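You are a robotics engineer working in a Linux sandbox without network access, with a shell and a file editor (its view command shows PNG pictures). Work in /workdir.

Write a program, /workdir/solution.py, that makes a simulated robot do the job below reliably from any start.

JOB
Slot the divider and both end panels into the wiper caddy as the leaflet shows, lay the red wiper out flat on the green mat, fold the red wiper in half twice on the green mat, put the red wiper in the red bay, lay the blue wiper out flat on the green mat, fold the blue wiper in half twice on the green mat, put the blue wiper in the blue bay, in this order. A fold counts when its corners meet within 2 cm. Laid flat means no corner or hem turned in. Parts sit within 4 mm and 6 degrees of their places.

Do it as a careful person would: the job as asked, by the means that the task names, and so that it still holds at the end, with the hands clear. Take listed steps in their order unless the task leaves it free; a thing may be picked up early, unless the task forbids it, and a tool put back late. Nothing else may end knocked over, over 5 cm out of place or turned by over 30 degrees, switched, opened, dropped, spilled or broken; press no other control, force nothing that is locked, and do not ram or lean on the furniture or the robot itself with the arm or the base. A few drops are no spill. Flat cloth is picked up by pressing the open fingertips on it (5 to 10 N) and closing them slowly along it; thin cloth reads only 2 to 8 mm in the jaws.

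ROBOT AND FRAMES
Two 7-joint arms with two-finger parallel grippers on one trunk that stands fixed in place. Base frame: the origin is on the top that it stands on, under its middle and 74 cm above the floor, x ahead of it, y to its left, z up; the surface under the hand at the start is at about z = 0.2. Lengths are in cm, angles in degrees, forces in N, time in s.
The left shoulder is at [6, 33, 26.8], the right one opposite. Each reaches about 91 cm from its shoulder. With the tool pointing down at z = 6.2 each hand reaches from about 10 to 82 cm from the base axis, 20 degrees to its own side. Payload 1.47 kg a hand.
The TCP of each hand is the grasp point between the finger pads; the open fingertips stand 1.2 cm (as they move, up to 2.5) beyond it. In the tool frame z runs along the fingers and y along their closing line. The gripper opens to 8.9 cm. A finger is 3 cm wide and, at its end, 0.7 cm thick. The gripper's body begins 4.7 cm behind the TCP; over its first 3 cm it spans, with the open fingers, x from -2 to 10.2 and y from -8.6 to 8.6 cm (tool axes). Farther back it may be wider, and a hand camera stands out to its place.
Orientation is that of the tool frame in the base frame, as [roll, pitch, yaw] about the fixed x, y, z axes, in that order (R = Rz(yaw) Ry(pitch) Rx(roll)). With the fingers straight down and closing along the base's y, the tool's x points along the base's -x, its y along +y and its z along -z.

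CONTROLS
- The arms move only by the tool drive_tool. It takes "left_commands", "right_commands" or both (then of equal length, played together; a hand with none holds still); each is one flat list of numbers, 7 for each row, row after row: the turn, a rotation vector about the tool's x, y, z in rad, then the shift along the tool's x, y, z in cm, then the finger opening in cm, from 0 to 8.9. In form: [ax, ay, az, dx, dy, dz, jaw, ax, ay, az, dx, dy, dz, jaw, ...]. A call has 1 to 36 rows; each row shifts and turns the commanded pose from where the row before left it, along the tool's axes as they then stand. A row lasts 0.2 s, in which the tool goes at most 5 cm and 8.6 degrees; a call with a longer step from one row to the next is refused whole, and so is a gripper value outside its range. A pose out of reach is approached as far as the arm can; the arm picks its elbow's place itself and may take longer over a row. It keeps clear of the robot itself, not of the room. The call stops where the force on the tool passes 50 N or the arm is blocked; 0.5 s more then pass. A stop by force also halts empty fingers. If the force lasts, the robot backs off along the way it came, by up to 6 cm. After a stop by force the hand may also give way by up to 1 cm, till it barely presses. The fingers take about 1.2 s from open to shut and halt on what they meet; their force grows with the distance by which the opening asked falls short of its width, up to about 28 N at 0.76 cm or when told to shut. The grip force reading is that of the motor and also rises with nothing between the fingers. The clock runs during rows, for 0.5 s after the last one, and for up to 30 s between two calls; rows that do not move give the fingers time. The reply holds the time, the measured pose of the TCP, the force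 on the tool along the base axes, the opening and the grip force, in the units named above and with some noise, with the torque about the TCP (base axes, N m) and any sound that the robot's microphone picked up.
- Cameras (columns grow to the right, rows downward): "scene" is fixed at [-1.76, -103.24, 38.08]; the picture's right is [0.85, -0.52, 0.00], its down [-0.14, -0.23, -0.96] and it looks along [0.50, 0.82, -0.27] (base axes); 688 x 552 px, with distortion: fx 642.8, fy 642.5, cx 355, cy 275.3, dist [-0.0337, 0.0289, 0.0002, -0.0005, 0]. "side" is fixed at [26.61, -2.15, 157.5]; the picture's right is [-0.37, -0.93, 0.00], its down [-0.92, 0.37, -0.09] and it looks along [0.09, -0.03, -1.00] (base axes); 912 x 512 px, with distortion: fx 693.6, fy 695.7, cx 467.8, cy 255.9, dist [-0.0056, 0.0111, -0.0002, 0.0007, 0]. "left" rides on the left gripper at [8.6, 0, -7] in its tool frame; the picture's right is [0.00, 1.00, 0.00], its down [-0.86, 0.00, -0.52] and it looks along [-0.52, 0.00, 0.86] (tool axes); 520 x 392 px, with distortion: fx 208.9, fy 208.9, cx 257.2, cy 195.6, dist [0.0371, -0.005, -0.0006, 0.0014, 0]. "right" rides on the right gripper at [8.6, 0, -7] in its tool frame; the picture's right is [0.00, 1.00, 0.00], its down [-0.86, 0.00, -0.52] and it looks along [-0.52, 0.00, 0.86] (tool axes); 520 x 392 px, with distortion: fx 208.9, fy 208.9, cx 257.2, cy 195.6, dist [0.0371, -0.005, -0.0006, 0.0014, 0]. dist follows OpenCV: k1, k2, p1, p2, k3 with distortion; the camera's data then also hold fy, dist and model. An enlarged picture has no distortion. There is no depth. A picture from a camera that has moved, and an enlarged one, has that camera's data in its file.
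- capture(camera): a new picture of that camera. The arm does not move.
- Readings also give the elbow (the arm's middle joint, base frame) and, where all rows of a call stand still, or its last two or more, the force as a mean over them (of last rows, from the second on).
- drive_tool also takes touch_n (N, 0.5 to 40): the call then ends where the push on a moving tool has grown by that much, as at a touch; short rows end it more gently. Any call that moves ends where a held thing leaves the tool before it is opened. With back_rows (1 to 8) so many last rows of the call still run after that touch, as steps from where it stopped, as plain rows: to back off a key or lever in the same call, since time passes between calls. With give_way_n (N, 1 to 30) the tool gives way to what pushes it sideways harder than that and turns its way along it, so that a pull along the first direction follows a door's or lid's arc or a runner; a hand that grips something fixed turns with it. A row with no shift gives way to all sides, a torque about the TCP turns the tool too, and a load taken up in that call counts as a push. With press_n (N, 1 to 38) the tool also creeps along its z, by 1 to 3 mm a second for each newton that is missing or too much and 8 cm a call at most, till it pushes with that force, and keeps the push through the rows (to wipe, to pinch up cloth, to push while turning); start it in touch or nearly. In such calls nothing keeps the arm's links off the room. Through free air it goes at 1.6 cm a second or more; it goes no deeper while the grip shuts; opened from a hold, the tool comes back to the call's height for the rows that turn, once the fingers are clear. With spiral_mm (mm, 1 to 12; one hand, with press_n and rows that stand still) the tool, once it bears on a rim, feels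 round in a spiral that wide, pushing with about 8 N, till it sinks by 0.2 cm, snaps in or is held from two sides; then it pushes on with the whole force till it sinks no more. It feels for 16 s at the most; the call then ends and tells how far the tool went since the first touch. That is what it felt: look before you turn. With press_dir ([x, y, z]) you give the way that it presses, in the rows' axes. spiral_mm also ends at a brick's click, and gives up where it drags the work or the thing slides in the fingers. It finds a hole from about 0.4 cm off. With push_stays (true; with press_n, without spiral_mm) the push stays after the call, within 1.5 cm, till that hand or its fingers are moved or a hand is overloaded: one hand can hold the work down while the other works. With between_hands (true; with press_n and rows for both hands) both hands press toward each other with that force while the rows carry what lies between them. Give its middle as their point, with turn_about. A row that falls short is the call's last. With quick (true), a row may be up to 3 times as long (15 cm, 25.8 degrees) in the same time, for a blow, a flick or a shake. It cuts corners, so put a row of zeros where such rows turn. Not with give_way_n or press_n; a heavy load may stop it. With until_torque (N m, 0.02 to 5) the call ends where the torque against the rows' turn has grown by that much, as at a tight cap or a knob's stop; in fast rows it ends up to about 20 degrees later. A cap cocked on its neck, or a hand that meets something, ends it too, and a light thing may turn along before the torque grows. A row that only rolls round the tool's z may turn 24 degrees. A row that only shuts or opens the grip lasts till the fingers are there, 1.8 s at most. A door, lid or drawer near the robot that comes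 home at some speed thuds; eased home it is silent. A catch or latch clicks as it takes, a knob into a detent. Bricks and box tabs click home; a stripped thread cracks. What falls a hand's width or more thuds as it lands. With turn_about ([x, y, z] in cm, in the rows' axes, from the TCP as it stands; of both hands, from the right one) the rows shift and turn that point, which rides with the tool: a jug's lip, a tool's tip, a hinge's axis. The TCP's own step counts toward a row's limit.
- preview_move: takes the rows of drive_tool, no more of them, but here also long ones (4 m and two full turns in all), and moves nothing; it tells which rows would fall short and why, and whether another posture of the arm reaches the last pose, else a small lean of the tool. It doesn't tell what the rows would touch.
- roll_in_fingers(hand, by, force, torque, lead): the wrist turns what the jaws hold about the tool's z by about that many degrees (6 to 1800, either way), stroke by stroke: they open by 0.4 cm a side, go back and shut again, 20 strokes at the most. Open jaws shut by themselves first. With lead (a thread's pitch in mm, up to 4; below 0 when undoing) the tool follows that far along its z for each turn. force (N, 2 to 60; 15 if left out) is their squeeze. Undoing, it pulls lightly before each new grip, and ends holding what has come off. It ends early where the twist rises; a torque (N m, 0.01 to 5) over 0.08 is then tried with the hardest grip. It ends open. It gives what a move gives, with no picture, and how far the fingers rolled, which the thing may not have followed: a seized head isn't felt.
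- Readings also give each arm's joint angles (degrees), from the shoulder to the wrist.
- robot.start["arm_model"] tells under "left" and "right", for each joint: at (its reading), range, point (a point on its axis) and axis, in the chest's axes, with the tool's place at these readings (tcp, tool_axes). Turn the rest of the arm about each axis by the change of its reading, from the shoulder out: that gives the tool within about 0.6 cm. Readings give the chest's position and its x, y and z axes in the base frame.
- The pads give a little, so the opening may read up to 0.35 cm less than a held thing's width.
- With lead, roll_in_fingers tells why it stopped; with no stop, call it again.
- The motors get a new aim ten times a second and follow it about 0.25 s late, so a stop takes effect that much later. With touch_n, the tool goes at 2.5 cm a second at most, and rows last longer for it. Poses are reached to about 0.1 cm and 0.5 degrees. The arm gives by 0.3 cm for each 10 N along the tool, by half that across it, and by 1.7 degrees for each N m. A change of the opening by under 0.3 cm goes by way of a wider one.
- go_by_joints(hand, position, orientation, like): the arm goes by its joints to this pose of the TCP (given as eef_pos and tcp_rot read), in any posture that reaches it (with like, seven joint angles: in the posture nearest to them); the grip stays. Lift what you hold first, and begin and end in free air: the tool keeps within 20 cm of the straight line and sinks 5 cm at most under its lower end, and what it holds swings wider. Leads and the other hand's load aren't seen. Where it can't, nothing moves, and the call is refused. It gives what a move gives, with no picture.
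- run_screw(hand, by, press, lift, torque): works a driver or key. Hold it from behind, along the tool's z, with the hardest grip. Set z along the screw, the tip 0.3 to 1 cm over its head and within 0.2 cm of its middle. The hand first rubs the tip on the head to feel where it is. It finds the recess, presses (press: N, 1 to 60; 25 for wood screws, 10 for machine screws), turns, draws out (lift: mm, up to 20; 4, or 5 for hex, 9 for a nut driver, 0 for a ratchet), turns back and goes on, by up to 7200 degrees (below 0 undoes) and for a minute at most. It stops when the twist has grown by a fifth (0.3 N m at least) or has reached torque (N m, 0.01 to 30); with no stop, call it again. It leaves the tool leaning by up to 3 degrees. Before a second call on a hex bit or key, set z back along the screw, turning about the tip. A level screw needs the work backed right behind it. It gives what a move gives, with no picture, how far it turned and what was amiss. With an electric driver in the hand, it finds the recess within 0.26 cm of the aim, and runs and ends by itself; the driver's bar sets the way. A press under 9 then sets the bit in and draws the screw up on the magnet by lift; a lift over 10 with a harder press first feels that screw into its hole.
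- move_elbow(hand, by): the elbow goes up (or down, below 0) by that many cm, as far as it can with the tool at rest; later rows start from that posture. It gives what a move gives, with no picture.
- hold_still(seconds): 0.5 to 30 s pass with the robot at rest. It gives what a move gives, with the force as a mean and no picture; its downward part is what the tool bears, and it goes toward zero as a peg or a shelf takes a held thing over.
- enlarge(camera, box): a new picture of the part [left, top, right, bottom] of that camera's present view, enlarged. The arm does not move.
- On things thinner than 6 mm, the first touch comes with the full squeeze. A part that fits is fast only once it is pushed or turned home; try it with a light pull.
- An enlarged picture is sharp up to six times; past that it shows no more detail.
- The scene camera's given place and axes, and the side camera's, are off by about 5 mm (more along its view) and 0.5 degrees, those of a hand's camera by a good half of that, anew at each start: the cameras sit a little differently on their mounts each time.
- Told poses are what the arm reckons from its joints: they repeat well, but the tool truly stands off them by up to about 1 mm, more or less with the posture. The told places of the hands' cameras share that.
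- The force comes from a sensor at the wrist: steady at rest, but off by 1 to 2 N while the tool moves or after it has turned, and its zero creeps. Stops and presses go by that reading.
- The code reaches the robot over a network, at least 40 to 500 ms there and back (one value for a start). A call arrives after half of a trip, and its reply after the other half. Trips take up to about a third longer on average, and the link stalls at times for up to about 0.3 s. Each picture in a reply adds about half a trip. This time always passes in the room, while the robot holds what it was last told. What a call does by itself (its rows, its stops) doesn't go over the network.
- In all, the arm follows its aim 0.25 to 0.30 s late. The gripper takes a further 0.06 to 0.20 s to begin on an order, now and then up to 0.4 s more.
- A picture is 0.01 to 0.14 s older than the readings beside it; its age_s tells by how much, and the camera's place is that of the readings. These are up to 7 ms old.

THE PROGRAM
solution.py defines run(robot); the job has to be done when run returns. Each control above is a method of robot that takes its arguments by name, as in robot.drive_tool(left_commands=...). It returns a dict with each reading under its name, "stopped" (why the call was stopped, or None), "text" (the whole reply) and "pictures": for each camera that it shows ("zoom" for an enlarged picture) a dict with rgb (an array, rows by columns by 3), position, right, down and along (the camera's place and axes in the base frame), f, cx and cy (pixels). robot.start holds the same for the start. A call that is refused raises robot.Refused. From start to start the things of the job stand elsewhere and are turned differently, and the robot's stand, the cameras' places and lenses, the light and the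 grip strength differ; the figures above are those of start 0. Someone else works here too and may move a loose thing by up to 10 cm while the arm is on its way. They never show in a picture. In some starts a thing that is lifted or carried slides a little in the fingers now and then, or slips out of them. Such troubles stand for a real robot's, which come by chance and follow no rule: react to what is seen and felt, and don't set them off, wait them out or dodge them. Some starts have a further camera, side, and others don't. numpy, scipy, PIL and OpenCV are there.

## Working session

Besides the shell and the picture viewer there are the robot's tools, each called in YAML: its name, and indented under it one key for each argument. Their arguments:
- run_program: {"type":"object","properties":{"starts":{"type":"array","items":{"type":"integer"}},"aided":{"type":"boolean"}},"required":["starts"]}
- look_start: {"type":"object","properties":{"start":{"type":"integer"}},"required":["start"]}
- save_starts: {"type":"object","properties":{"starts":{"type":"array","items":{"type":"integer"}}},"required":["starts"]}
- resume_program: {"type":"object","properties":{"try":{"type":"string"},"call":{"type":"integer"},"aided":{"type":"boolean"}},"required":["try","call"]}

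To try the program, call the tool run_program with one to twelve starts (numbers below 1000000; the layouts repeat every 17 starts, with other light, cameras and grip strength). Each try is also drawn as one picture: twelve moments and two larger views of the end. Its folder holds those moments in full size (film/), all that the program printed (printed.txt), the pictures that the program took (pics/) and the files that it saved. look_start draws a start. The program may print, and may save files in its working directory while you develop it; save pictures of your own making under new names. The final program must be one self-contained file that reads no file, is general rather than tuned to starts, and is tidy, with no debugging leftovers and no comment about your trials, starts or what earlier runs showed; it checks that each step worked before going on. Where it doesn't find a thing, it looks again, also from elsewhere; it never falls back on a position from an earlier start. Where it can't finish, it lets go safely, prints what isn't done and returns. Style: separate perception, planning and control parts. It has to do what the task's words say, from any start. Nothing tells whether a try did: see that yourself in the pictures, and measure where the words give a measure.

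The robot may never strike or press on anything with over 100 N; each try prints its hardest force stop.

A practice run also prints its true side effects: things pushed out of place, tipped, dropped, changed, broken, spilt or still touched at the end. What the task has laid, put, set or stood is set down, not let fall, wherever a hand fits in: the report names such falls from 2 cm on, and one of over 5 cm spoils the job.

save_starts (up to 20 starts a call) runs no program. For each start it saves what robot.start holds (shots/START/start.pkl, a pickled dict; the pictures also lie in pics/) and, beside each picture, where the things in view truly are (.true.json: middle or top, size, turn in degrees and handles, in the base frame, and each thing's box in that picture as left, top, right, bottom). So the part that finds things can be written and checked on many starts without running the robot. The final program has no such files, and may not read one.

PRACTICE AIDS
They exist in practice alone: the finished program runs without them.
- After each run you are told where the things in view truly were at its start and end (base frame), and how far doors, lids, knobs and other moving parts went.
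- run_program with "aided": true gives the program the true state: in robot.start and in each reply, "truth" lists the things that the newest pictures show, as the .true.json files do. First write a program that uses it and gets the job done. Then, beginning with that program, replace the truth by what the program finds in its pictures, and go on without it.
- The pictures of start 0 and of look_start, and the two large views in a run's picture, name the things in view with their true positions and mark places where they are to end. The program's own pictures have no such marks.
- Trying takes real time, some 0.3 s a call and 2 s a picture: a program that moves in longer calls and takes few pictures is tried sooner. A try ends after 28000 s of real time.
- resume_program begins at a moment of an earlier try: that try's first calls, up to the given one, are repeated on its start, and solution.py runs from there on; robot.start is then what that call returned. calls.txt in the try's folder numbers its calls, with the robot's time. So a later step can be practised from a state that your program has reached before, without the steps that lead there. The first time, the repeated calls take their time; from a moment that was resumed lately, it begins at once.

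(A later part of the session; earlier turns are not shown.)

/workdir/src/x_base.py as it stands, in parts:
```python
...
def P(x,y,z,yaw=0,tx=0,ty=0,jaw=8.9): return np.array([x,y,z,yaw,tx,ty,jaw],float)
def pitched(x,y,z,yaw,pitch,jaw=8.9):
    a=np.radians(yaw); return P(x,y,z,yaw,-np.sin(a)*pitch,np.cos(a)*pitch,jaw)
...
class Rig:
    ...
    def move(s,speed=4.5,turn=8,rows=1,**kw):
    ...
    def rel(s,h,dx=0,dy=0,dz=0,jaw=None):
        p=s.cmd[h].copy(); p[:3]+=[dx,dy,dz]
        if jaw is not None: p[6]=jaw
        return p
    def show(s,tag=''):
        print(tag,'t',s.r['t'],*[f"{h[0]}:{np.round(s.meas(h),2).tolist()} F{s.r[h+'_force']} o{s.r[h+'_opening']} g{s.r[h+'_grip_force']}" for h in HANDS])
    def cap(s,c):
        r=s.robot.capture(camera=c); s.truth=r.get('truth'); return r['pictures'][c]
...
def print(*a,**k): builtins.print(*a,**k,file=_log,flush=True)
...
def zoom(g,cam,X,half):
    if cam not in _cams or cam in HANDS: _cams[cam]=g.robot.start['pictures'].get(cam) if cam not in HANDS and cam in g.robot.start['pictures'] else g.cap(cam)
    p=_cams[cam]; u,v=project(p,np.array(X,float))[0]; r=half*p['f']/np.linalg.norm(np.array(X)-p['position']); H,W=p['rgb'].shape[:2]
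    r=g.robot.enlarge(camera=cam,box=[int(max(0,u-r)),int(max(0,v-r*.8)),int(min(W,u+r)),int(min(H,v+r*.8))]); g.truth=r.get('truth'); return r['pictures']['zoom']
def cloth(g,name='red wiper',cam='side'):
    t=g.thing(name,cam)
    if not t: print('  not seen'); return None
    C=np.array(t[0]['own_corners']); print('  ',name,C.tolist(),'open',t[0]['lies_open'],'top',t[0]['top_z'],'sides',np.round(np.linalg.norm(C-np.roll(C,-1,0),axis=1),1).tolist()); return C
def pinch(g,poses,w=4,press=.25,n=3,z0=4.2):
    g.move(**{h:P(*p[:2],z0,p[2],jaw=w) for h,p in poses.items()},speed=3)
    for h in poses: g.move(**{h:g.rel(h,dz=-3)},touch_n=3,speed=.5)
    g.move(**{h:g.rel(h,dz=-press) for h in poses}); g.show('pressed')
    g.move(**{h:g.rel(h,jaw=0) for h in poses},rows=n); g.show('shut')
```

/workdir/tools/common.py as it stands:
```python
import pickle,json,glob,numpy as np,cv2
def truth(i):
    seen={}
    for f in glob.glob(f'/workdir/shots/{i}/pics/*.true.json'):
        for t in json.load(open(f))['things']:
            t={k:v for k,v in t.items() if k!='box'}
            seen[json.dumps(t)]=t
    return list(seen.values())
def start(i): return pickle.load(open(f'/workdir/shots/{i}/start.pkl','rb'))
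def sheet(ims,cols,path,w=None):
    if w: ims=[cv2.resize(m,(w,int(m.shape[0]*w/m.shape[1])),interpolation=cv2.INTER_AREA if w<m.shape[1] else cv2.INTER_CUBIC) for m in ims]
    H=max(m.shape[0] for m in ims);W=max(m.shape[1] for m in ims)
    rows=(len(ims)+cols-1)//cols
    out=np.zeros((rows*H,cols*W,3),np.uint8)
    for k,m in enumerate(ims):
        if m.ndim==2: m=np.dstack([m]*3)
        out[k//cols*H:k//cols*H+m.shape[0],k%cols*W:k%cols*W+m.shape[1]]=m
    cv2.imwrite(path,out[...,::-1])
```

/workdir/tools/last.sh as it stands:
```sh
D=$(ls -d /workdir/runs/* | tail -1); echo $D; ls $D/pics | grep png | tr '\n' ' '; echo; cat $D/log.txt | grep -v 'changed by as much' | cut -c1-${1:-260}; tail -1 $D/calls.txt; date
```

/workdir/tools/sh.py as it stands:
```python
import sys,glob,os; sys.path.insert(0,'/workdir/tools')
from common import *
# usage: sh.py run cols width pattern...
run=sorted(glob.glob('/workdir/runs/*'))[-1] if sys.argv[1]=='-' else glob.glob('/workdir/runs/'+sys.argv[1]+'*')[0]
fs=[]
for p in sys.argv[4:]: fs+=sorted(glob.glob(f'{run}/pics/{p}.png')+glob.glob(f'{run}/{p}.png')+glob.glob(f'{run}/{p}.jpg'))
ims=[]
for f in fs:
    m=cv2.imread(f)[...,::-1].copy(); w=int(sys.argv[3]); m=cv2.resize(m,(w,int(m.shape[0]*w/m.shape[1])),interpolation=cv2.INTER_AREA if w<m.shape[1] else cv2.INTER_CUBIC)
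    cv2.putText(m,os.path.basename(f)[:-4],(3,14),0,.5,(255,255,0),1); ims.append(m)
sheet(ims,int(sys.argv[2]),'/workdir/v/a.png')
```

```bash
cd /workdir; bash tools/last.sh 400 | sed 's/ l:.* r:/ r:/; s/open .*//';  python3 tools/sh.py - 6 320 '???_zoom'
```

```text
/workdir/runs/009_start0
127_left.png 129_side.png 137_scene.png 138_zoom.png 140_zoom.png 144_side.png 150_zoom.png 153_zoom.png 157_side.png 163_zoom.png 165_zoom.png 169_side.png 175_zoom.png 177_zoom.png 181_side.png 187_zoom.png 189_zoom.png 193_side.png 199_zoom.png 201_zoom.png 205_side.png 210_zoom.png 212_zoom.png 217_side.png 222_zoom.png 225_zoom.png 229_side.png 235_zoom.png 237_zoom.png 241_side.png 247_zoom.png 249_zoom.png 
   red wiper [[37.0, 22.9, 0.1], [40.3, 3.9, 0.3], [24.4, -10.3, 0.3], [45.6, 0.3, 0.3]] 
TRIAL 4 3 0 press
 pressed t 141.6 r:[42.02, 1.36, 2.76, -249.3, 0.02, 0.22] F[-1.7, -1.9, 6.1] o4.05 g1.4
 shut t 151.2 r:[42.24, 1.46, 2.83, -249.3, 0.43, -0.58] F[1.8, 0.0, 7.0] o0.27 g5.4
 lift t 152.4 r:[42.04, 1.34, 5.39, -248.9, 0.06, 0.13] F[-0.2, 0.0, 0.0] o0.27 g5.3
   red wiper [[38.6, 23.2, 0.1], [40.3, 4.0, 0.3], [24.4, -10.4, 0.3], [45.1, -0.7, 0.3]] 
TRIAL 3 2.4 0 press
 pressed t 160.1 r:[41.99, 0.74, 2.83, -254.7, -0.3, 0.33] F[-0.4, -0.7, 6.2] o3.05 g0.2
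 shut t 168.1 r:[42.01, 0.8, 2.83, -254.7, 0.02, 0.32] F[0.2, 0.3, 7.0] o0.27 g6.2
 lift t 169.2 r:[41.94, 0.66, 5.43, -254.7, -0.23, 0.46] F[0.3, -0.1, -0.3] o0.27 g5.9
   red wiper [[38.8, 24.4, 0.1], [40.3, 4.0, 0.4], [24.4, -10.4, 0.3], [44.4, -1.2, 0.3]] 
TRIAL 3 2.4 0 fast
 pressed t 176.4 r:[41.53, 0.34, 2.83, -257.5, -0.22, 0.05] F[-1.8, -1.1, 6.5] o3.0 g0.8
 shut t 182.0 r:[41.78, 0.42, 2.81, -257.9, -0.1, -0.02] F[2.5, 0.4, 5.6] o0.35 g5.3
 lift t 183.1 r:[41.55, 0.31, 5.35, -257.4, -0.55, 0.18] F[-0.1, -0.3, 0.1] o0.27 g3.0
   red wiper [[38.9, 24.5, 0.1], [40.3, 3.9, 0.5], [24.4, -10.4, 0.3], [44.0, -1.4, 0.3]] 
TRIAL 4 0.5 4 press
 pressed t 190.2 r:[42.86, 0.62, 2.92, -258.3, 0.69, -3.33] F[-1.2, -0.4, 6.3] o4.05 g1.0
 shut t 198.8 r:[42.86, 0.6, 2.86, -258.49, 0.5, -3.47] F[-2.6, -1.9, 6.9] o0.32 g12.1
 lift t 199.9 r:[42.85, 0.54, 5.55, -258.49, 0.5, -3.47] F[0.1, 0.0, -0.2] o0.24 g9.7
   red wiper [[40.9, 23.5, 0.1], [40.3, 3.9, 0.7], [24.4, -10.4, 0.3], [44.1, -1.0, 1.6]] 
TRIAL 4 0.5 0 press
 pressed t 207.0 r:[43.38, 1.09, 2.74, -262.6, -0.11, 0.09] F[-1.7, -1.6, 7.6] o4.0 g1.8
 shut t 210.0 r:[43.17, 1.15, 2.88, -262.3, -0.01, 0.1] F[-4.2, -0.8, 7.1] o0.76 g17.4
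 lift t 211.1 r:[43.27, 0.99, 5.54, -262.3, 0.0, 0.0] F[0.2, 0.0, 0.1] o0.32 g4.6
   red wiper [[40.9, 23.5, 0.1], [40.3, 3.9, 0.3], [24.4, -10.4, 0.3], [46.1, -0.9, 2.1]] 
TRIAL 6 0.5 0 press
 pressed t 219.3 r:[45.31, 1.04, 2.42, -258.4, -0.22, 0.06] F[-1.3, -1.2, 6.0] o6.08 g1.9
 shut t 229.7 r:[45.28, 1.17, 2.77, -258.2, -0.02, -0.41] F[-2.1, -0.9, 7.3] o0.27 g6.5
 lift t 230.8 r:[45.23, 1.01, 5.47, -258.2, -0.11, -0.43] F[-0.3, -0.1, 0.0] o0.27 g5.8
   red wiper [[40.9, 23.9, 0.1], [40.2, 3.9, 0.9], [24.4, -10.6, 0.3], [47.3, -1.3, 1.0]] 
TRIAL 6 0 3 fast
 pressed t 238.4 r:[46.85, 0.71, 2.6, -255.9, 0.71, -2.4] F[-1.3, -0.8, 5.7] o5.99 g2.0
 shut t 240.6 r:[46.7, 0.84, 2.89, -255.6, 0.62, -2.83] F[-3.4, -0.7, 7.3] o0.81 g28.0
 lift t 241.7 r:[46.74, 0.63, 5.53, -255.6, 0.7, -2.71] F[-0.2, -0.3, -0.1] o0.24 g28.5
   red wiper [[42.0, 23.5, 0.1], [40.3, 3.9, 0.4], [26.0, -11.2, 0.3], [49.6, -0.5, 1.0]] 
TRIAL 3 0 6 press
 pressed t 249.4 r:[49.06, 1.51, 3.07, -252.8, 1.74, -5.64] F[-2.0, -1.5, 6.2] o3.08 g1.0
 shut t 254.4 r:[48.92, 1.5, 2.88, -252.69, 1.66, -5.66] F[-3.9, -1.4, 7.2] o0.0 g22.3
 lift t 255.5 r:[49.06, 1.5, 5.57, -252.69, 1.69, -5.76] F[-0.1, 0.0, -0.1] o0.0 g23.0
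   red wiper [[41.8, 23.7, 0.1], [40.3, 3.9, 0.3], [28.4, -11.8, 0.3], [49.7, -1.3, 0.3]] 
TRIAL 4 1.7 0 press
 pressed t 263.0 r:[47.59, 0.32, 2.75, -252.5, 0.25, -0.13] F[-1.8, -1.3, 8.8] o4.05 g1.5
 shut t 272.1 r:[47.54, 0.36, 2.83, -252.3, 0.54, -0.04] F[-1.6, 0.0, 5.7] o0.27 g9.5
 lift t 273.2 r:[47.57, 0.26, 5.49, -252.4, 0.54, -0.04] F[-0.1, 0.3, -0.1] o0.27 g9.9
   red wiper [[42.2, 23.5, 0.1], [40.3, 4.0, 0.3], [28.4, -11.8, 0.3], [50.1, -0.5, 0.4]] 
TRIAL 8.9 1 0 press
 pressed t 280.3 r:[48.48, 1.23, 3.13, -251.7, 0.03, -0.41] F[-1.2, 0.1, 2.3] o8.91 g0.7
 shut t 294.1 r:[48.43, 1.17, 2.79, -251.9, -0.47, 0.48] F[-4.9, -2.1, 8.5] o0.41 g8.2
 lift t 295.2 r:[48.44, 1.14, 5.51, -251.9, -0.25, 0.13] F[-0.2, 0.1, -0.4] o0.41 g7.7
217 299.4 s drive_tool
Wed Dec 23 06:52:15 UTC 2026
```

View /workdir/v/a.png

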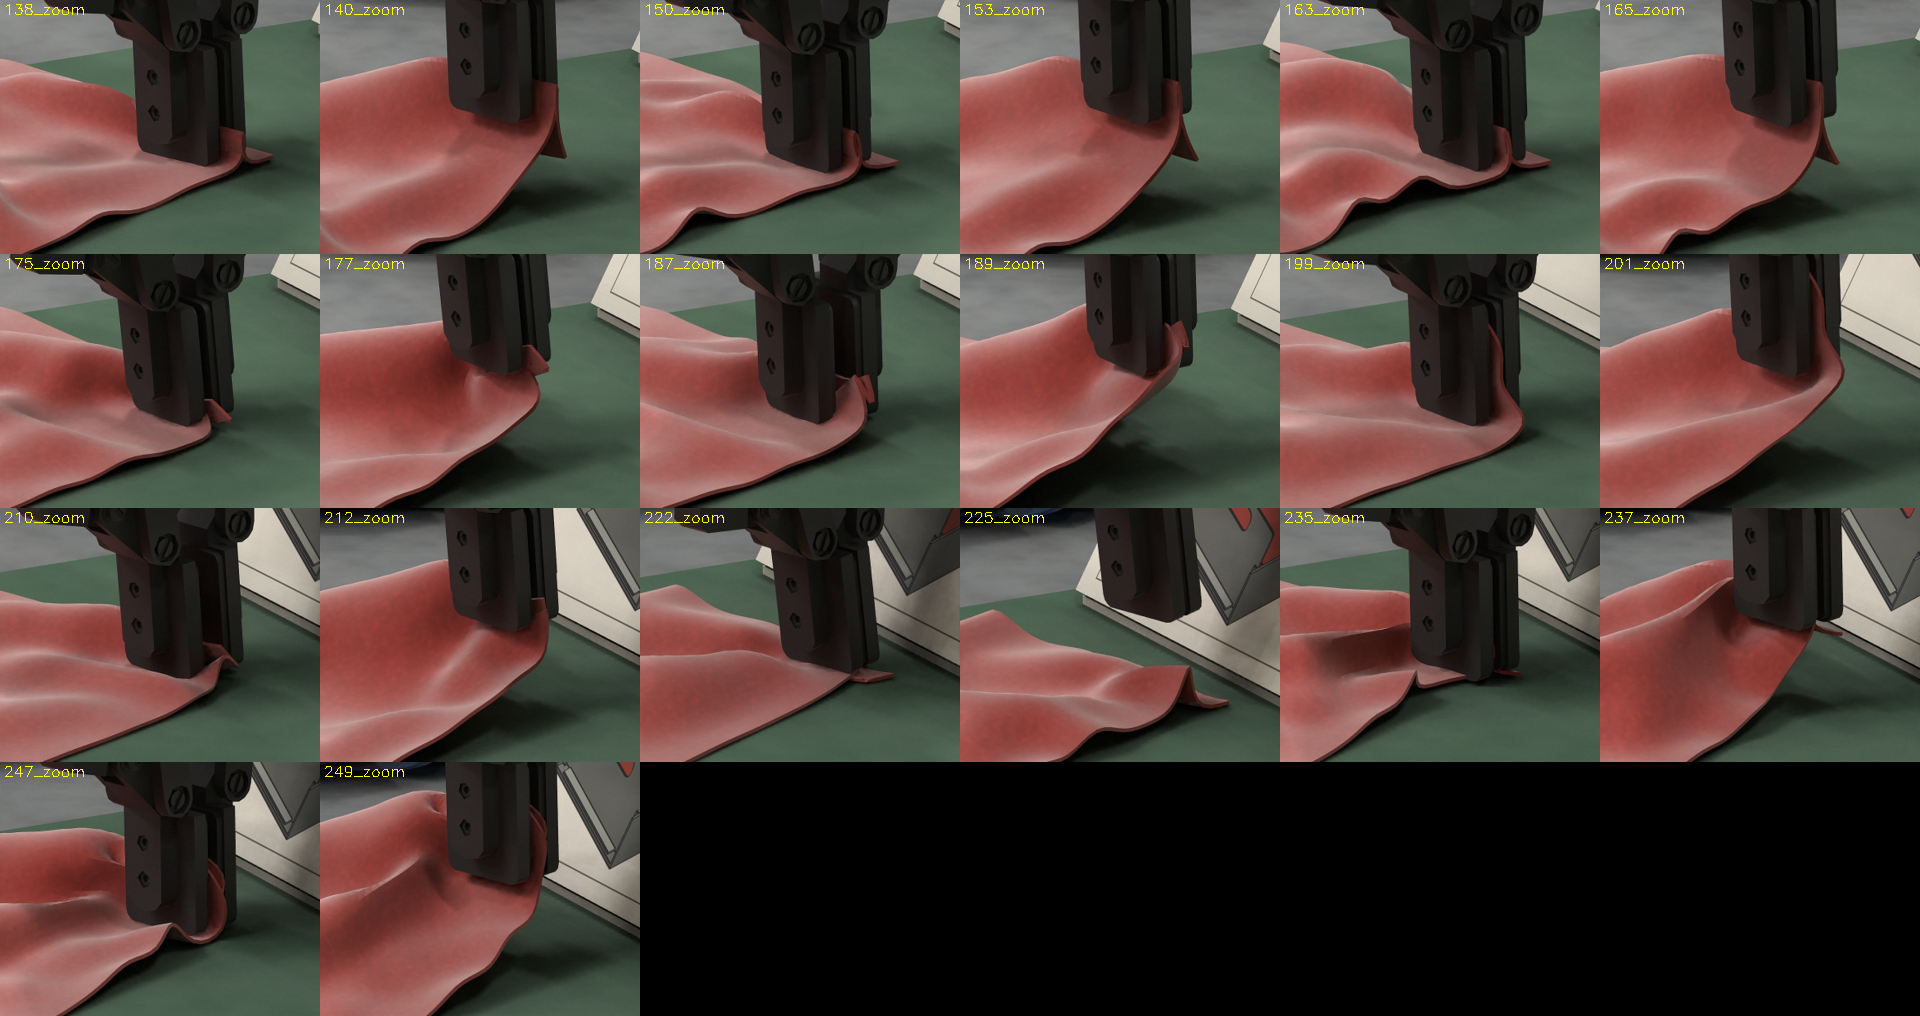

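```bash
cd /workdir; python3 - <<'E'
s=open('/workdir/src/x_base.py').read()
s=s[:s.index('def pinch')]+'''def pinch(g,poses,w=3,z0=3.8,zc=2.9):
    g.move(**{h:P(*p[:2],z0,p[2],jaw=w) for h,p in poses.items()},speed=3)
    g.move(**{h:P(*p[:2],zc,p[2],jaw=w) for h,p in poses.items()},rows=2)
    g.move(**{h:g.rel(h) for h in poses},rows=3,press_n=7); g.show('pressed')
    g.move(**{h:g.rel(h,jaw=0,dz=-.01) for h in poses},rows=1,press_n=7); g.show('shut')
'''
open('/workdir/src/x_base.py','w').write(s)
E
cat > exp/e6.py <<'E'
def both(g,f,**k): g.move(left=f(1),right=f(-1),**k)
def run(robot):
    g=Rig(robot); C=cloth(g); Y={1:270,-1:-270}
    A,B=C[0][:2],C[3][:2]; u=(A-B)/np.linalg.norm(A-B); n=np.array([-u[1],u[0]]); ang=np.degrees(np.arctan2(u[1],u[0]))
    a=A-2.5*u+1.5*n; b=B+2.0*u+2.4*n
    g.move(left=P(*a,15,ang+180,jaw=3),right=P(35,-25,25,-150,jaw=3)); g.move(right=P(*b,15,ang-360,jaw=3))
    pinch(g,{'left':(*a,ang+180),'right':(*b,ang-360)})
    g.move(left=g.rel('left',dz=5),right=g.rel('right',dz=5),speed=2); g.show('lift')
    d=np.linalg.norm(a-b)/2
    both(g,lambda s:P(48,-3+s*d,30,Y[s],jaw=0),speed=2.5); g.show('up'); cloth(g,cam='scene'); zoom(g,'scene',[46,-3,18],22)
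    g.move(left=g.rel('left',dy=2),right=g.rel('right',dy=-2),speed=.3,touch_n=3); g.show('stretch'); cloth(g,cam='scene')
    d=(g.cmd['left'][1]-g.cmd['right'][1])/2-.2
    path=[(51,26),(45,21),(30,6),(27,3.2)]
    both(g,lambda s:[P(x,-3+s*d,z,Y[s],jaw=0) for x,z in path],speed=2); g.show('laid'); cloth(g); zoom(g,'scene',[35,-3,2],20)
    g.move(left=g.rel('left',jaw=3.5),right=g.rel('right',jaw=3.5)); g.move(left=g.rel('left',dz=10),right=g.rel('right',dz=10)); cloth(g); zoom(g,'scene',[35,-3,2],20)
    g.move(left=P(30,30,25,200),right=pitched(35,-8,25,-270,20)); g.cap('right')
E
cat src/x_base.py exp/e6.py > solution.py
```

```text
(no output)
```

resume_program:
  try: "runs/006_start0"
  call: 104
  aided: true

```text
start 0: the program ran to its end; ended at 167 s after 23 calls; force stops 0; side effects: none; picture: runs/010_start0/film.png
truly, at the start (base frame, cm): caddy end panel middle [24.2, -4.3, 4.5], turned -141.0 degrees; caddy divider middle [24.1, -22.2, 2.7], turned 8.0 degrees; caddy end panel middle [41.3, -18.9, 4.5], turned -111.0 degrees; red wiper middle [25.8, 26.7, 1.8], its own corners [[33.6, 17.7, 0.1], [29.2, 27.1, 0.1], [24.3, 36.8, 0.1], [23.5, 18.6, 0.6]], 24% lying open; green mat top [47.3, -19.0, 0.2], turned 90.0 degrees; red bay top [32.6, -41.0, 0.6], turned 90.0 degrees; blue wiper middle [53.6, 26.9, 1.7], its own corners [[60.3, 21.1, 0.1], [55.9, 27.6, 0.1], [44.2, 37.1, 0.1], [54.5, 22.0, 2.5]], 24% lying open; blue bay top [50.4, -41.0, 0.6], turned 90.0 degrees; wiper caddy leaflet middle [61.0, -8.4, 13.5], turned -91.0 degrees; wiper caddy middle [41.5, -41.0, 3.0], turned -90.0 degrees
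truly, at the end (base frame, cm): caddy end panel middle [23.7, -40.9, 4.9], turned -90.0 degrees; caddy divider middle [41.5, -41.0, 3.1], turned 90.0 degrees; caddy end panel middle [59.3, -41.0, 4.9], turned 90.0 degrees; red wiper middle [37.3, -2.1, 0.6], its own corners [[24.7, 12.0, 1.3], [49.7, 9.7, 1.5], [50.2, -16.7, 0.3], [22.8, -14.6, 0.5]], 93% lying open; green mat top [47.3, -19.0, 0.2], turned 90.0 degrees; red bay top [32.6, -41.0, 0.6], turned 90.0 degrees; blue wiper middle [53.6, 26.9, 1.7], its own corners [[60.3, 21.1, 0.1], [55.9, 27.6, 0.1], [44.2, 37.1, 0.1], [54.5, 22.0, 2.5]], 24% lying open; blue bay top [50.4, -41.0, 0.6], turned 90.0 degrees; wiper caddy leaflet middle [61.8, -8.5, 13.5], turned -88.0 degrees; wiper caddy middle [41.5, -41.0, 3.0], turned -90.0 degrees
```

```bash
cd /workdir; bash tools/last.sh 300;  python3 tools/sh.py - 2 600 '???_zoom' '1??_right'
```

```text
/workdir/runs/010_start0
127_left.png 128_side.png 140_scene.png 141_scene.png 142_zoom.png 144_scene.png 146_side.png 147_zoom.png 150_side.png 151_zoom.png 154_right.png 
   red wiper [[37.0, 22.9, 0.1], [40.3, 3.9, 0.3], [24.4, -10.3, 0.3], [45.6, 0.3, 0.3]] open 0.52 top 3.3 sides [19.3, 21.3, 23.7, 24.2]
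pressed t 145.0 l:[36.75, 19.98, 2.6, 290.8, -0.13, 0.06] F[-0.8, 1.1, 9.6] o3.05 g0.8 r:[42.7, 1.43, 2.83, -248.9, 0.09, 0.04] F[-1.2, -1.8, 7.9] o3.0 g0.3
shut t 150.6 l:[36.71, 19.97, 2.6, 290.9, -0.06, -0.13] F[1.0, 0.8, 4.9] o0.24 g11.9 r:[42.63, 1.54, 2.84, -249.1, 0.07, -0.19] F[-1.2, 0.0, 6.8] o0.27 g12.6
lift t 151.8 l:[36.58, 19.97, 7.36, 290.9, -0.13, 0.06] F[0.4, -0.1, 0.4] o0.24 g11.4 r:[42.56, 1.4, 7.43, -249.1, -0.06, -0.13] F[-0.4, 0.0, -0.4] o0.24 g12.2
up t 154.8 l:[47.81, 6.87, 29.77, 270.0, 0.0, 0.1] F[0.7, -0.3, 0.0] o0.24 g11.5 r:[48.01, -13.04, 29.53, -269.8, 0.0, 0.0] F[0.0, 1.2, -0.2] o0.24 g12.8
   red wiper [[48.5, 10.0, 30.2], [50.0, 9.5, 3.5], [50.0, -16.3, 3.5], [48.9, -15.2, 25.9]] open 0.1 top 30.3 sides [26.7, 25.8, 22.5, 25.6]
stretch t 156.3 l:[47.8, 7.04, 29.79, 270.1, -0.1, 0.1] F[-0.1, -2.2, 0.0] o0.24 g11.8 r:[47.99, -13.17, 29.56, -269.7, 0.0, 0.0] F[-0.2, 2.1, -0.2] o0.24 g12.3
   red wiper [[48.4, 10.2, 30.1], [48.6, 9.3, 3.4], [49.4, -16.3, 3.4], [48.8, -15.1, 25.9]] open 0.08 top 30.3 sides [26.7, 25.6, 22.5, 25.6]
laid t 161.2 l:[27.03, 7.05, 3.27, 269.6, 0.1, 0.2] F[0.0, -0.3, 0.3] o0.24 g12.1 r:[26.94, -12.91, 3.32, -270.2, 0.0, 0.0] F[0.4, -0.3, 0.1] o0.24 g12.9
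   red wiper [[28.2, 9.6, 4.5], [49.7, 9.7, 1.5], [50.2, -16.7, 0.3], [28.3, -14.9, 0.5]] open 0.83 top 4.5 sides [21.7, 26.4, 22.0, 24.8]
   red wiper [[24.7, 12.0, 1.3], [49.7, 9.7, 1.5], [50.2, -16.7, 0.3], [22.8, -14.6, 0.5]] open 0.93 top 3.3 sides [25.1, 26.4, 27.5, 26.7]
127 166.8 s capture
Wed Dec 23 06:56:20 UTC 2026
```

View /workdir/v/a.png

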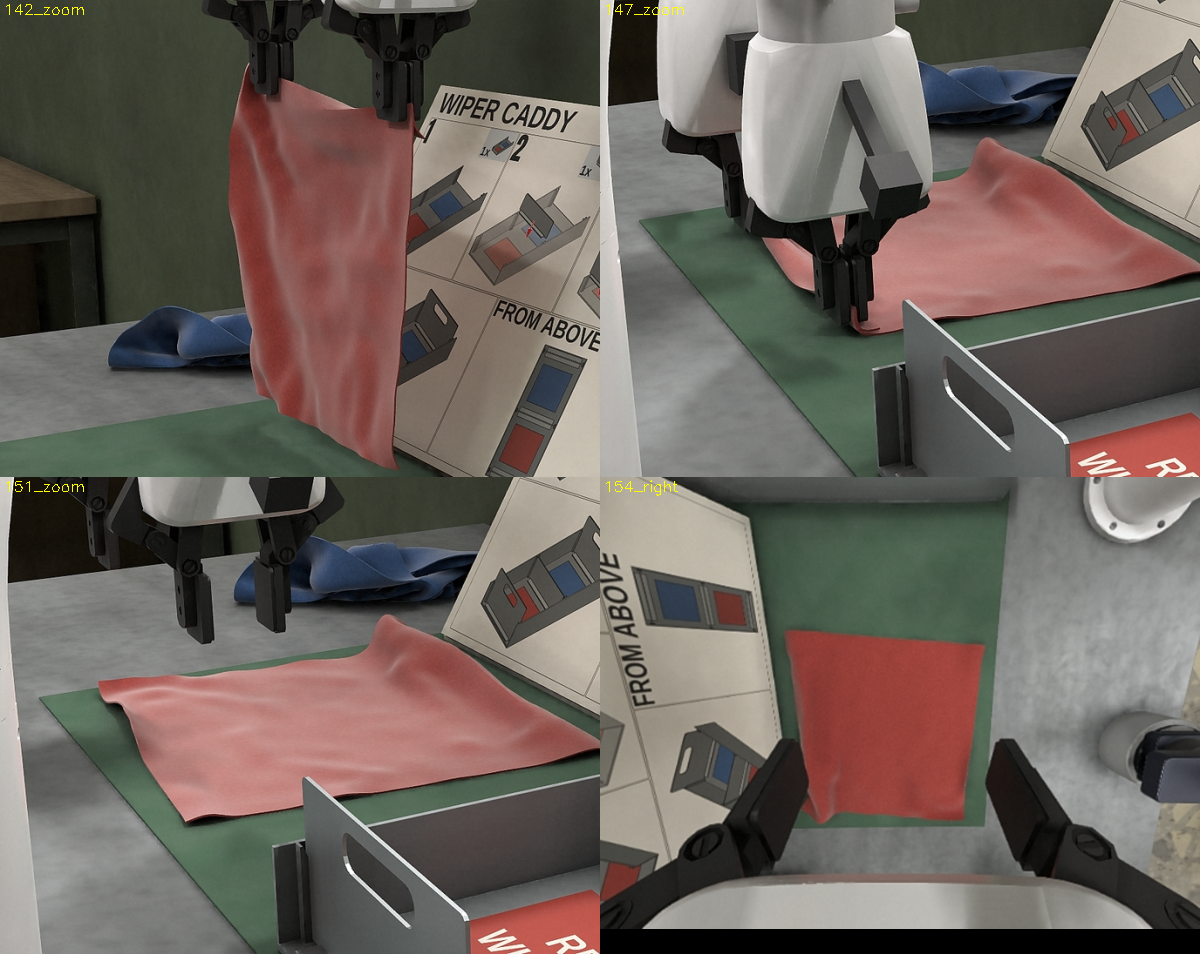

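```bash
cd /workdir; cat > exp/e8.py <<'E'
def run(robot):
    g=Rig(robot); C=cloth(g)[:,:2]; Y={'left':270,'right':-270}
    un=lambda v:v/np.linalg.norm(v)
    # near edge 0-3 onto far edge 1-2
    e=un(C[0]-C[3]); m=un(C[1]+C[2]-C[0]-C[3])
    src={'left':C[0]-2.5*e+2.4*m,'right':C[3]+2.5*e+2.4*m}; dst={'left':C[1]-2.5*e-3.6*m,'right':C[2]+2.5*e-3.6*m}
    g.move(**{h:P(*src[h],15,Y[h],jaw=3) for h in Y})
    pinch(g,{h:(*src[h],Y[h]) for h in Y})
    ts=np.linspace(0,np.pi,9)[1:]
    g.move(**{h:[P(*(src[h]+(dst[h]-src[h])*(1-np.cos(t))/2),3.0+.6*t/np.pi+8*np.sin(t),Y[h],jaw=0) for t in ts] for h in Y},speed=2)
    g.show('over'); cloth(g); zoom(g,'scene',[40,-3,2],20)
    g.move(**{h:g.rel(h,jaw=3) for h in Y}); g.move(**{h:g.rel(h,dz=10) for h in Y}); C=cloth(g)[:,:2]; zoom(g,'scene',[40,-3,2],18)
    g.move(left=P(30,30,25,200),right=pitched(38,-10,22,-270,20)); g.cap('right')
    # second fold, right end onto left end
    e=un(C[0]+C[1]-C[2]-C[3]); m=np.array([e[1],-e[0]]); R=(C[2]+C[3])/2; L=(C[0]+C[1])/2
    s=R-5*m+2.9*e; d=L-5*m-4.2*e; yaw=np.degrees(np.arctan2(m[1],m[0]))-0
    g.move(right=P(*s,15,yaw-0,jaw=4))
    pinch(g,{'right':(*s,yaw)},w=4,z0=4.5,zc=3.1); zoom(g,'scene',[*s,2],10)
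    g.move(right=[P(*(s+(d-s)*(1-np.cos(t))/2),3.2+1.0*t/np.pi+8*np.sin(t),yaw,jaw=0) for t in ts[:3]],speed=2); cloth(g); zoom(g,'scene',[42,-3,4],16)
    g.move(right=[P(*(s+(d-s)*(1-np.cos(t))/2),3.2+1.0*t/np.pi+8*np.sin(t),yaw,jaw=0) for t in ts[3:]],speed=2); cloth(g); zoom(g,'scene',[42,3,2],14)
    g.move(right=g.rel('right',jaw=4)); g.move(right=g.rel('right',dz=10)); cloth(g); zoom(g,'scene',[42,3,2],14)
    g.move(right=pitched(42,2,18,-10,20)); g.cap('right')
E
cat src/x_base.py exp/e8.py > solution.py
```

```text
(no output)
```

resume_program:
  try: "runs/010_start0"
  call: 127
  aided: true

```text
start 0: the program ran to its end; ended at 217 s after 35 calls; force stops 0; side effects: none; picture: runs/011_start0/film.png
truly, at the start (base frame, cm): caddy end panel middle [24.2, -4.3, 4.5], turned -141.0 degrees; caddy divider middle [24.1, -22.2, 2.7], turned 8.0 degrees; caddy end panel middle [41.3, -18.9, 4.5], turned -111.0 degrees; red wiper middle [25.8, 26.7, 1.8], its own corners [[33.6, 17.7, 0.1], [29.2, 27.1, 0.1], [24.3, 36.8, 0.1], [23.5, 18.6, 0.6]], 24% lying open; green mat top [47.3, -19.0, 0.2], turned 90.0 degrees; red bay top [32.6, -41.0, 0.6], turned 90.0 degrees; blue wiper middle [53.6, 26.9, 1.7], its own corners [[60.3, 21.1, 0.1], [55.9, 27.6, 0.1], [44.2, 37.1, 0.1], [54.5, 22.0, 2.5]], 24% lying open; blue bay top [50.4, -41.0, 0.6], turned 90.0 degrees; wiper caddy leaflet middle [61.0, -8.4, 13.5], turned -91.0 degrees; wiper caddy middle [41.5, -41.0, 3.0], turned -90.0 degrees
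truly, at the end (base frame, cm): caddy end panel middle [23.7, -40.9, 4.9], turned -90.0 degrees; caddy divider middle [41.5, -41.0, 3.1], turned 90.0 degrees; caddy end panel middle [59.3, -41.0, 4.9], turned 90.0 degrees; red wiper middle [43.4, 2.3, 1.2], its own corners [[44.1, 9.6, 1.0], [50.0, 9.8, 1.6], [42.8, -7.3, 0.3], [42.0, 5.6, 3.4]], 27% lying open; green mat top [47.3, -19.0, 0.2], turned 90.0 degrees; red bay top [32.6, -41.0, 0.6], turned 90.0 degrees; blue wiper middle [53.6, 26.9, 1.7], its own corners [[60.3, 21.1, 0.1], [55.9, 27.6, 0.1], [44.2, 37.1, 0.1], [54.5, 22.0, 2.5]], 24% lying open; blue bay top [50.4, -41.0, 0.6], turned 90.0 degrees; wiper caddy leaflet middle [61.8, -8.5, 13.5], turned -88.0 degrees
```

```bash
cd /workdir; bash tools/last.sh 300;  python3 tools/sh.py - 3 560 '???_zoom' '1??_right'
```

```text
/workdir/runs/011_start0
155_right.png 156_side.png 165_side.png 166_scene.png 167_zoom.png 170_side.png 171_zoom.png 173_right.png 182_zoom.png 184_side.png 185_zoom.png 187_side.png 188_zoom.png 191_side.png 192_zoom.png 194_right.png 
   red wiper [[24.7, 12.0, 1.3], [49.7, 9.7, 1.5], [50.2, -16.7, 0.3], [22.8, -14.6, 0.5]] open 0.93 top 3.3 sides [25.1, 26.4, 27.5, 26.7]
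pressed t 173.1 l:[26.95, 9.31, 2.84, 269.8, 0.2, 0.1] F[-0.9, 1.7, 8.2] o3.0 g0.3 r:[25.45, -12.34, 2.84, -270.0, 0.1, 0.1] F[-2.5, -2.1, 7.5] o3.05 g1.1
shut t 178.7 l:[27.07, 9.18, 2.86, 269.9, 0.1, -0.4] F[0.0, -1.1, 8.6] o0.24 g11.1 r:[25.48, -12.18, 2.87, -269.7, 0.3, -0.2] F[-0.7, 0.5, 6.6] o0.73 g11.8
over t 182.9 l:[45.77, 7.64, 3.26, 269.9, 0.1, 0.6] F[-0.4, -0.9, 1.7] o0.24 g10.2 r:[46.88, -13.98, 3.57, -270.2, 0.0, 0.2] F[-2.0, 0.3, 6.1] o0.24 g28.1
   red wiper [[44.4, 10.8, 0.9], [50.2, 9.5, 1.3], [49.1, -17.0, 0.3], [45.4, -16.3, 0.9]] open 0.45 top 2.2 sides [6.0, 26.5, 3.8, 27.1]
   red wiper [[43.4, 10.7, 0.9], [50.2, 9.7, 1.5], [49.1, -17.0, 0.3], [44.9, -16.4, 1.1]] open 0.46 top 2.0 sides [6.9, 26.7, 4.3, 27.1]
pressed t 201.7 l:[29.89, 30.09, 24.78, 200.2, 0.08, 0.35] F[0.9, 0.1, 0.4] o8.88 g0.1 r:[41.96, -13.96, 2.82, 0.3, -0.3, 0.2] F[-2.3, -0.7, 7.4] o4.0 g1.2
shut t 207.3 l:[29.89, 30.08, 24.78, 200.2, 0.08, 0.35] F[0.7, 0.1, 0.2] o8.88 g0.0 r:[42.05, -13.88, 2.91, 0.2, -0.0, 0.1] F[0.6, 0.2, 8.2] o0.41 g2.8
   red wiper [[43.7, 9.3, 0.7], [50.0, 9.7, 1.6], [47.4, -16.7, 0.3], [43.1, -9.9, 10.1]] open 0.39 top 10.1 sides [6.4, 26.6, 12.7, 21.4]
   red wiper [[44.1, 9.6, 1.0], [50.0, 9.7, 1.7], [42.8, -7.1, 0.3], [43.3, 5.3, 3.9]] open 0.26 top 4.7 sides [5.9, 18.3, 12.9, 5.2]
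   red wiper [[44.1, 9.6, 1.0], [50.0, 9.8, 1.6], [42.8, -7.3, 0.3], [42.0, 5.5, 3.4]] open 0.27 top 4.6 sides [5.9, 18.6, 13.2, 5.2]
162 216.7 s capture
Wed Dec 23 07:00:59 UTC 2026
```

View /workdir/v/a.png

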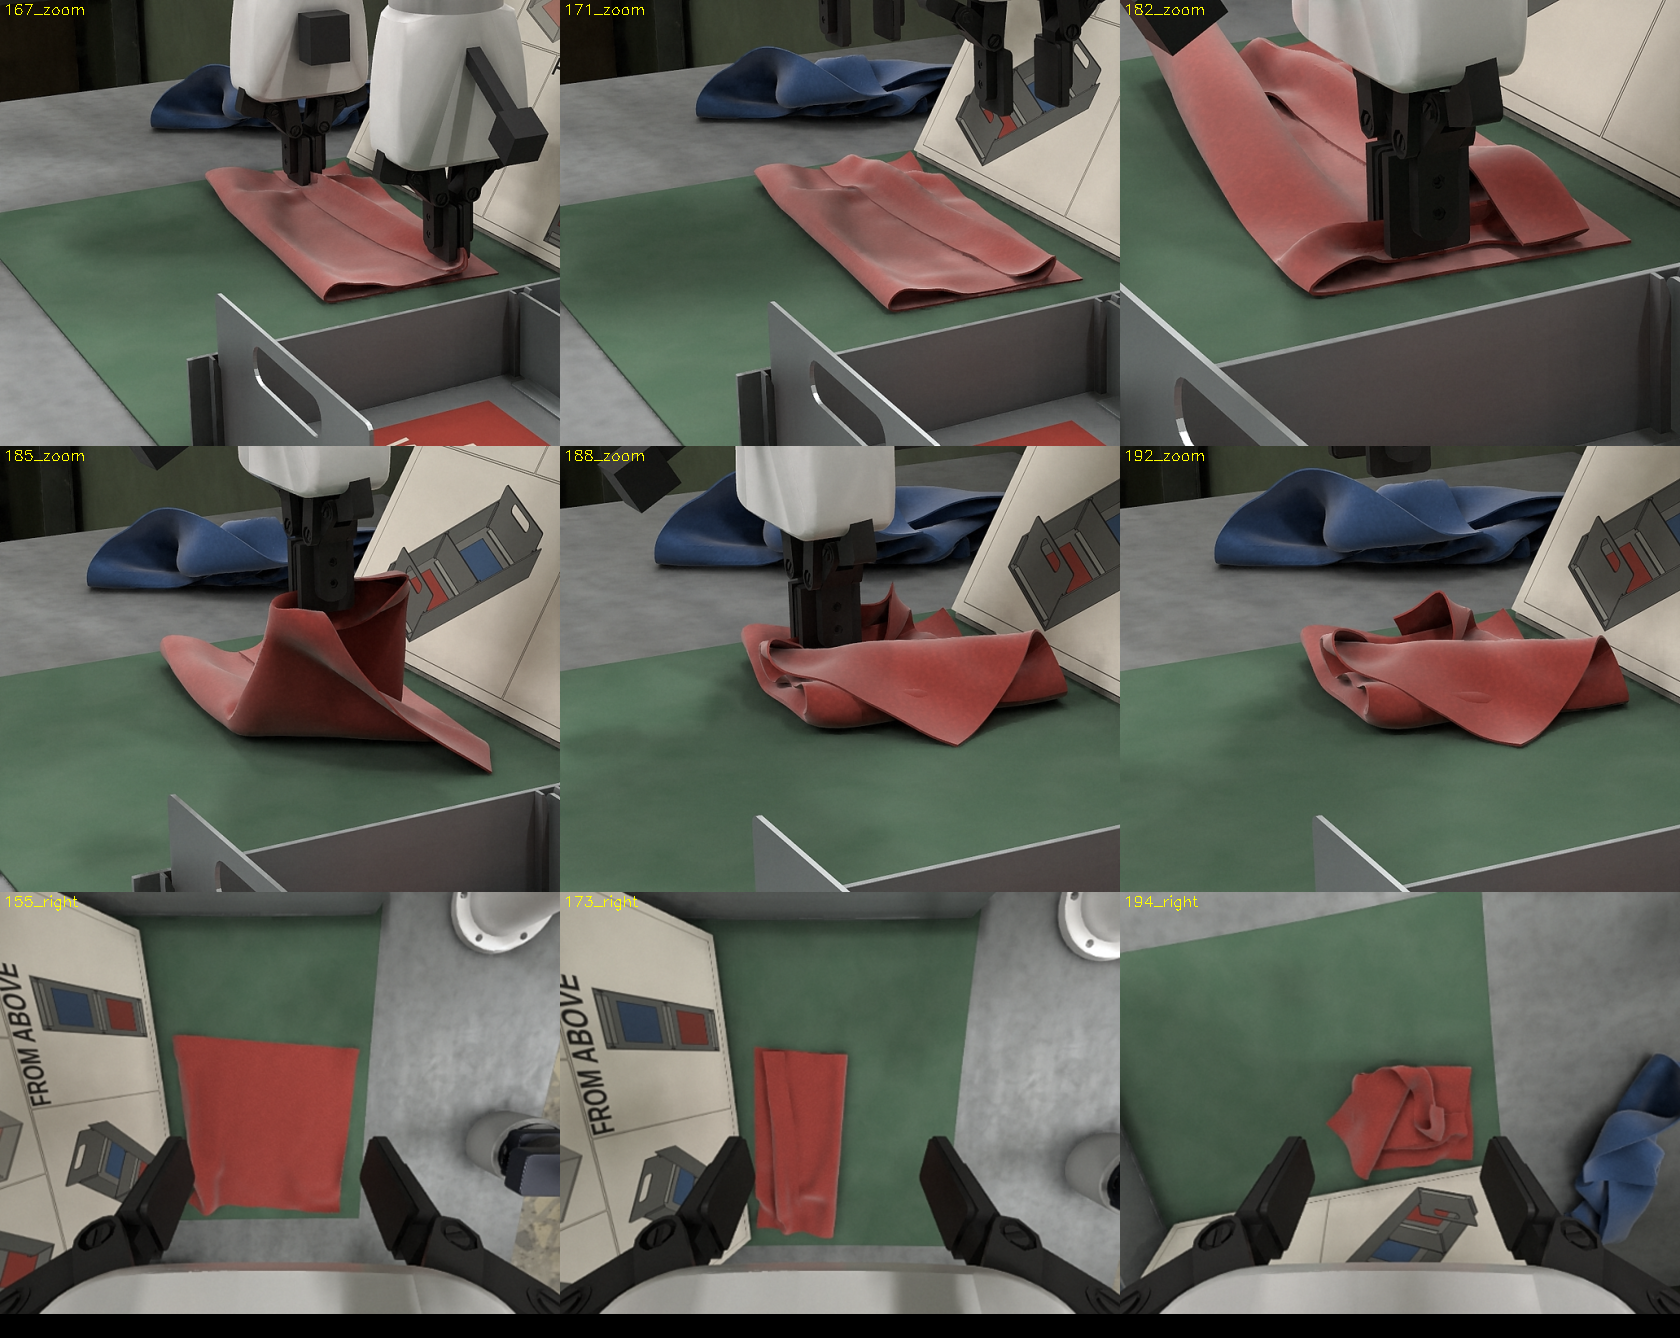

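```bash
cd /workdir; cat > exp/e9.py <<'E'
def run(robot):
    g=Rig(robot); C=cloth(g)[:,:2]; Y={'left':270,'right':-270}
    un=lambda v:v/np.linalg.norm(v)
    e=un(C[0]-C[3])
    src={'left':(C[0]+C[1])/2-3*e,'right':(C[3]+C[2])/2+3*e}
    g.move(**{h:P(*src[h],15,Y[h],jaw=3) for h in Y})
    pinch(g,{h:(*src[h],Y[h]) for h in Y})
    g.move(**{h:g.rel(h,dz=16) for h in Y},speed=2); cloth(g); zoom(g,'scene',[40,-3,9],18)
    g.move(**{h:[P(x,src[h][1],z,Y[h],jaw=0) for x,z in ((46,18),(45,15.5),(40,11),(33,5),(31,3.4))] for h in Y},speed=1.5)
    g.show('over'); cloth(g); zoom(g,'scene',[40,-3,2],18)
    g.move(**{h:g.rel(h,jaw=3) for h in Y}); g.move(**{h:g.rel(h,dz=10) for h in Y}); C=cloth(g)[:,:2]; zoom(g,'scene',[40,-3,2],18)
    g.move(left=P(30,30,25,200),right=pitched(38,-10,22,-270,20)); g.cap('right')
    h='right'; g.move(right=P(38,-3,12,-180))
    for w,F,k in ((4,7,8),(4,14,1),(7,7,1),(7,12,10),(4,25,1)):
        C=cloth(g)[:,:2]; b=C.mean(0)-[5.5,0]; print('TRIAL',w,F,k)
        g.move(right=P(*b,6,-180,jaw=w),rows=4)
        g.move(right=g.rel(h,dz=-4.5),touch_n=3,speed=.5)
        g.move(right=g.rel(h),rows=3,press_n=F); g.show(' pressed')
        g.move(right=g.rel(h,jaw=0,dz=-.01),rows=k,press_n=F); g.show(' shut')
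        g.move(right=g.rel(h,dz=4),speed=1.5); g.show(' lift'); zoom(g,'scene',[*b,3],14); g.cap('right')
        g.move(right=g.rel(h,dz=-3.5),speed=1.5); g.move(right=g.rel(h,jaw=w)); g.move(right=g.rel(h,dz=4))
E
cat src/x_base.py exp/e9.py > solution.py
```

```text
(no output)
```

resume_program:
  try: "runs/010_start0"
  call: 127
  aided: true

```text
start 0: the program ran to its end; ended at 282 s after 75 calls; force stops 0; side effects: none; picture: runs/012_start0/film.png
truly, at the start (base frame, cm): caddy end panel middle [24.2, -4.3, 4.5], turned -141.0 degrees; caddy divider middle [24.1, -22.2, 2.7], turned 8.0 degrees; caddy end panel middle [41.3, -18.9, 4.5], turned -111.0 degrees; red wiper middle [25.8, 26.7, 1.8], its own corners [[33.6, 17.7, 0.1], [29.2, 27.1, 0.1], [24.3, 36.8, 0.1], [23.5, 18.6, 0.6]], 24% lying open; green mat top [47.3, -19.0, 0.2], turned 90.0 degrees; red bay top [32.6, -41.0, 0.6], turned 90.0 degrees; blue wiper middle [53.6, 26.9, 1.7], its own corners [[60.3, 21.1, 0.1], [55.9, 27.6, 0.1], [44.2, 37.1, 0.1], [54.5, 22.0, 2.5]], 24% lying open; blue bay top [50.4, -41.0, 0.6], turned 90.0 degrees; wiper caddy leaflet middle [61.0, -8.4, 13.5], turned -91.0 degrees; wiper caddy middle [41.5, -41.0, 3.0], turned -90.0 degrees
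truly, at the end (base frame, cm): caddy end panel middle [23.7, -40.9, 4.9], turned -90.0 degrees; caddy divider middle [41.5, -41.0, 3.1], turned 90.0 degrees; caddy end panel middle [59.3, -41.0, 4.9], turned 90.0 degrees; red wiper middle [37.2, -2.2, 0.9], its own corners [[42.0, 11.5, 0.3], [43.8, 3.7, 1.6], [47.4, -6.5, 0.3], [42.5, -12.6, 0.3]], 41% lying open; green mat top [47.3, -19.0, 0.2], turned 90.0 degrees; red bay top [32.6, -41.0, 0.6], turned 90.0 degrees; blue wiper middle [53.6, 26.9, 1.7], its own corners [[60.3, 21.1, 0.1], [55.9, 27.6, 0.1], [44.2, 37.1, 0.1], [54.5, 22.0, 2.5]], 24% lying open; blue bay top [50.4, -41.0, 0.6], turned 90.0 degrees; wiper caddy leaflet middle [61.8, -8.5, 13.5], turned -88.0 degrees; wiper caddy middle [41.5, -41.0, 3.0], turned -90.0 degrees
```

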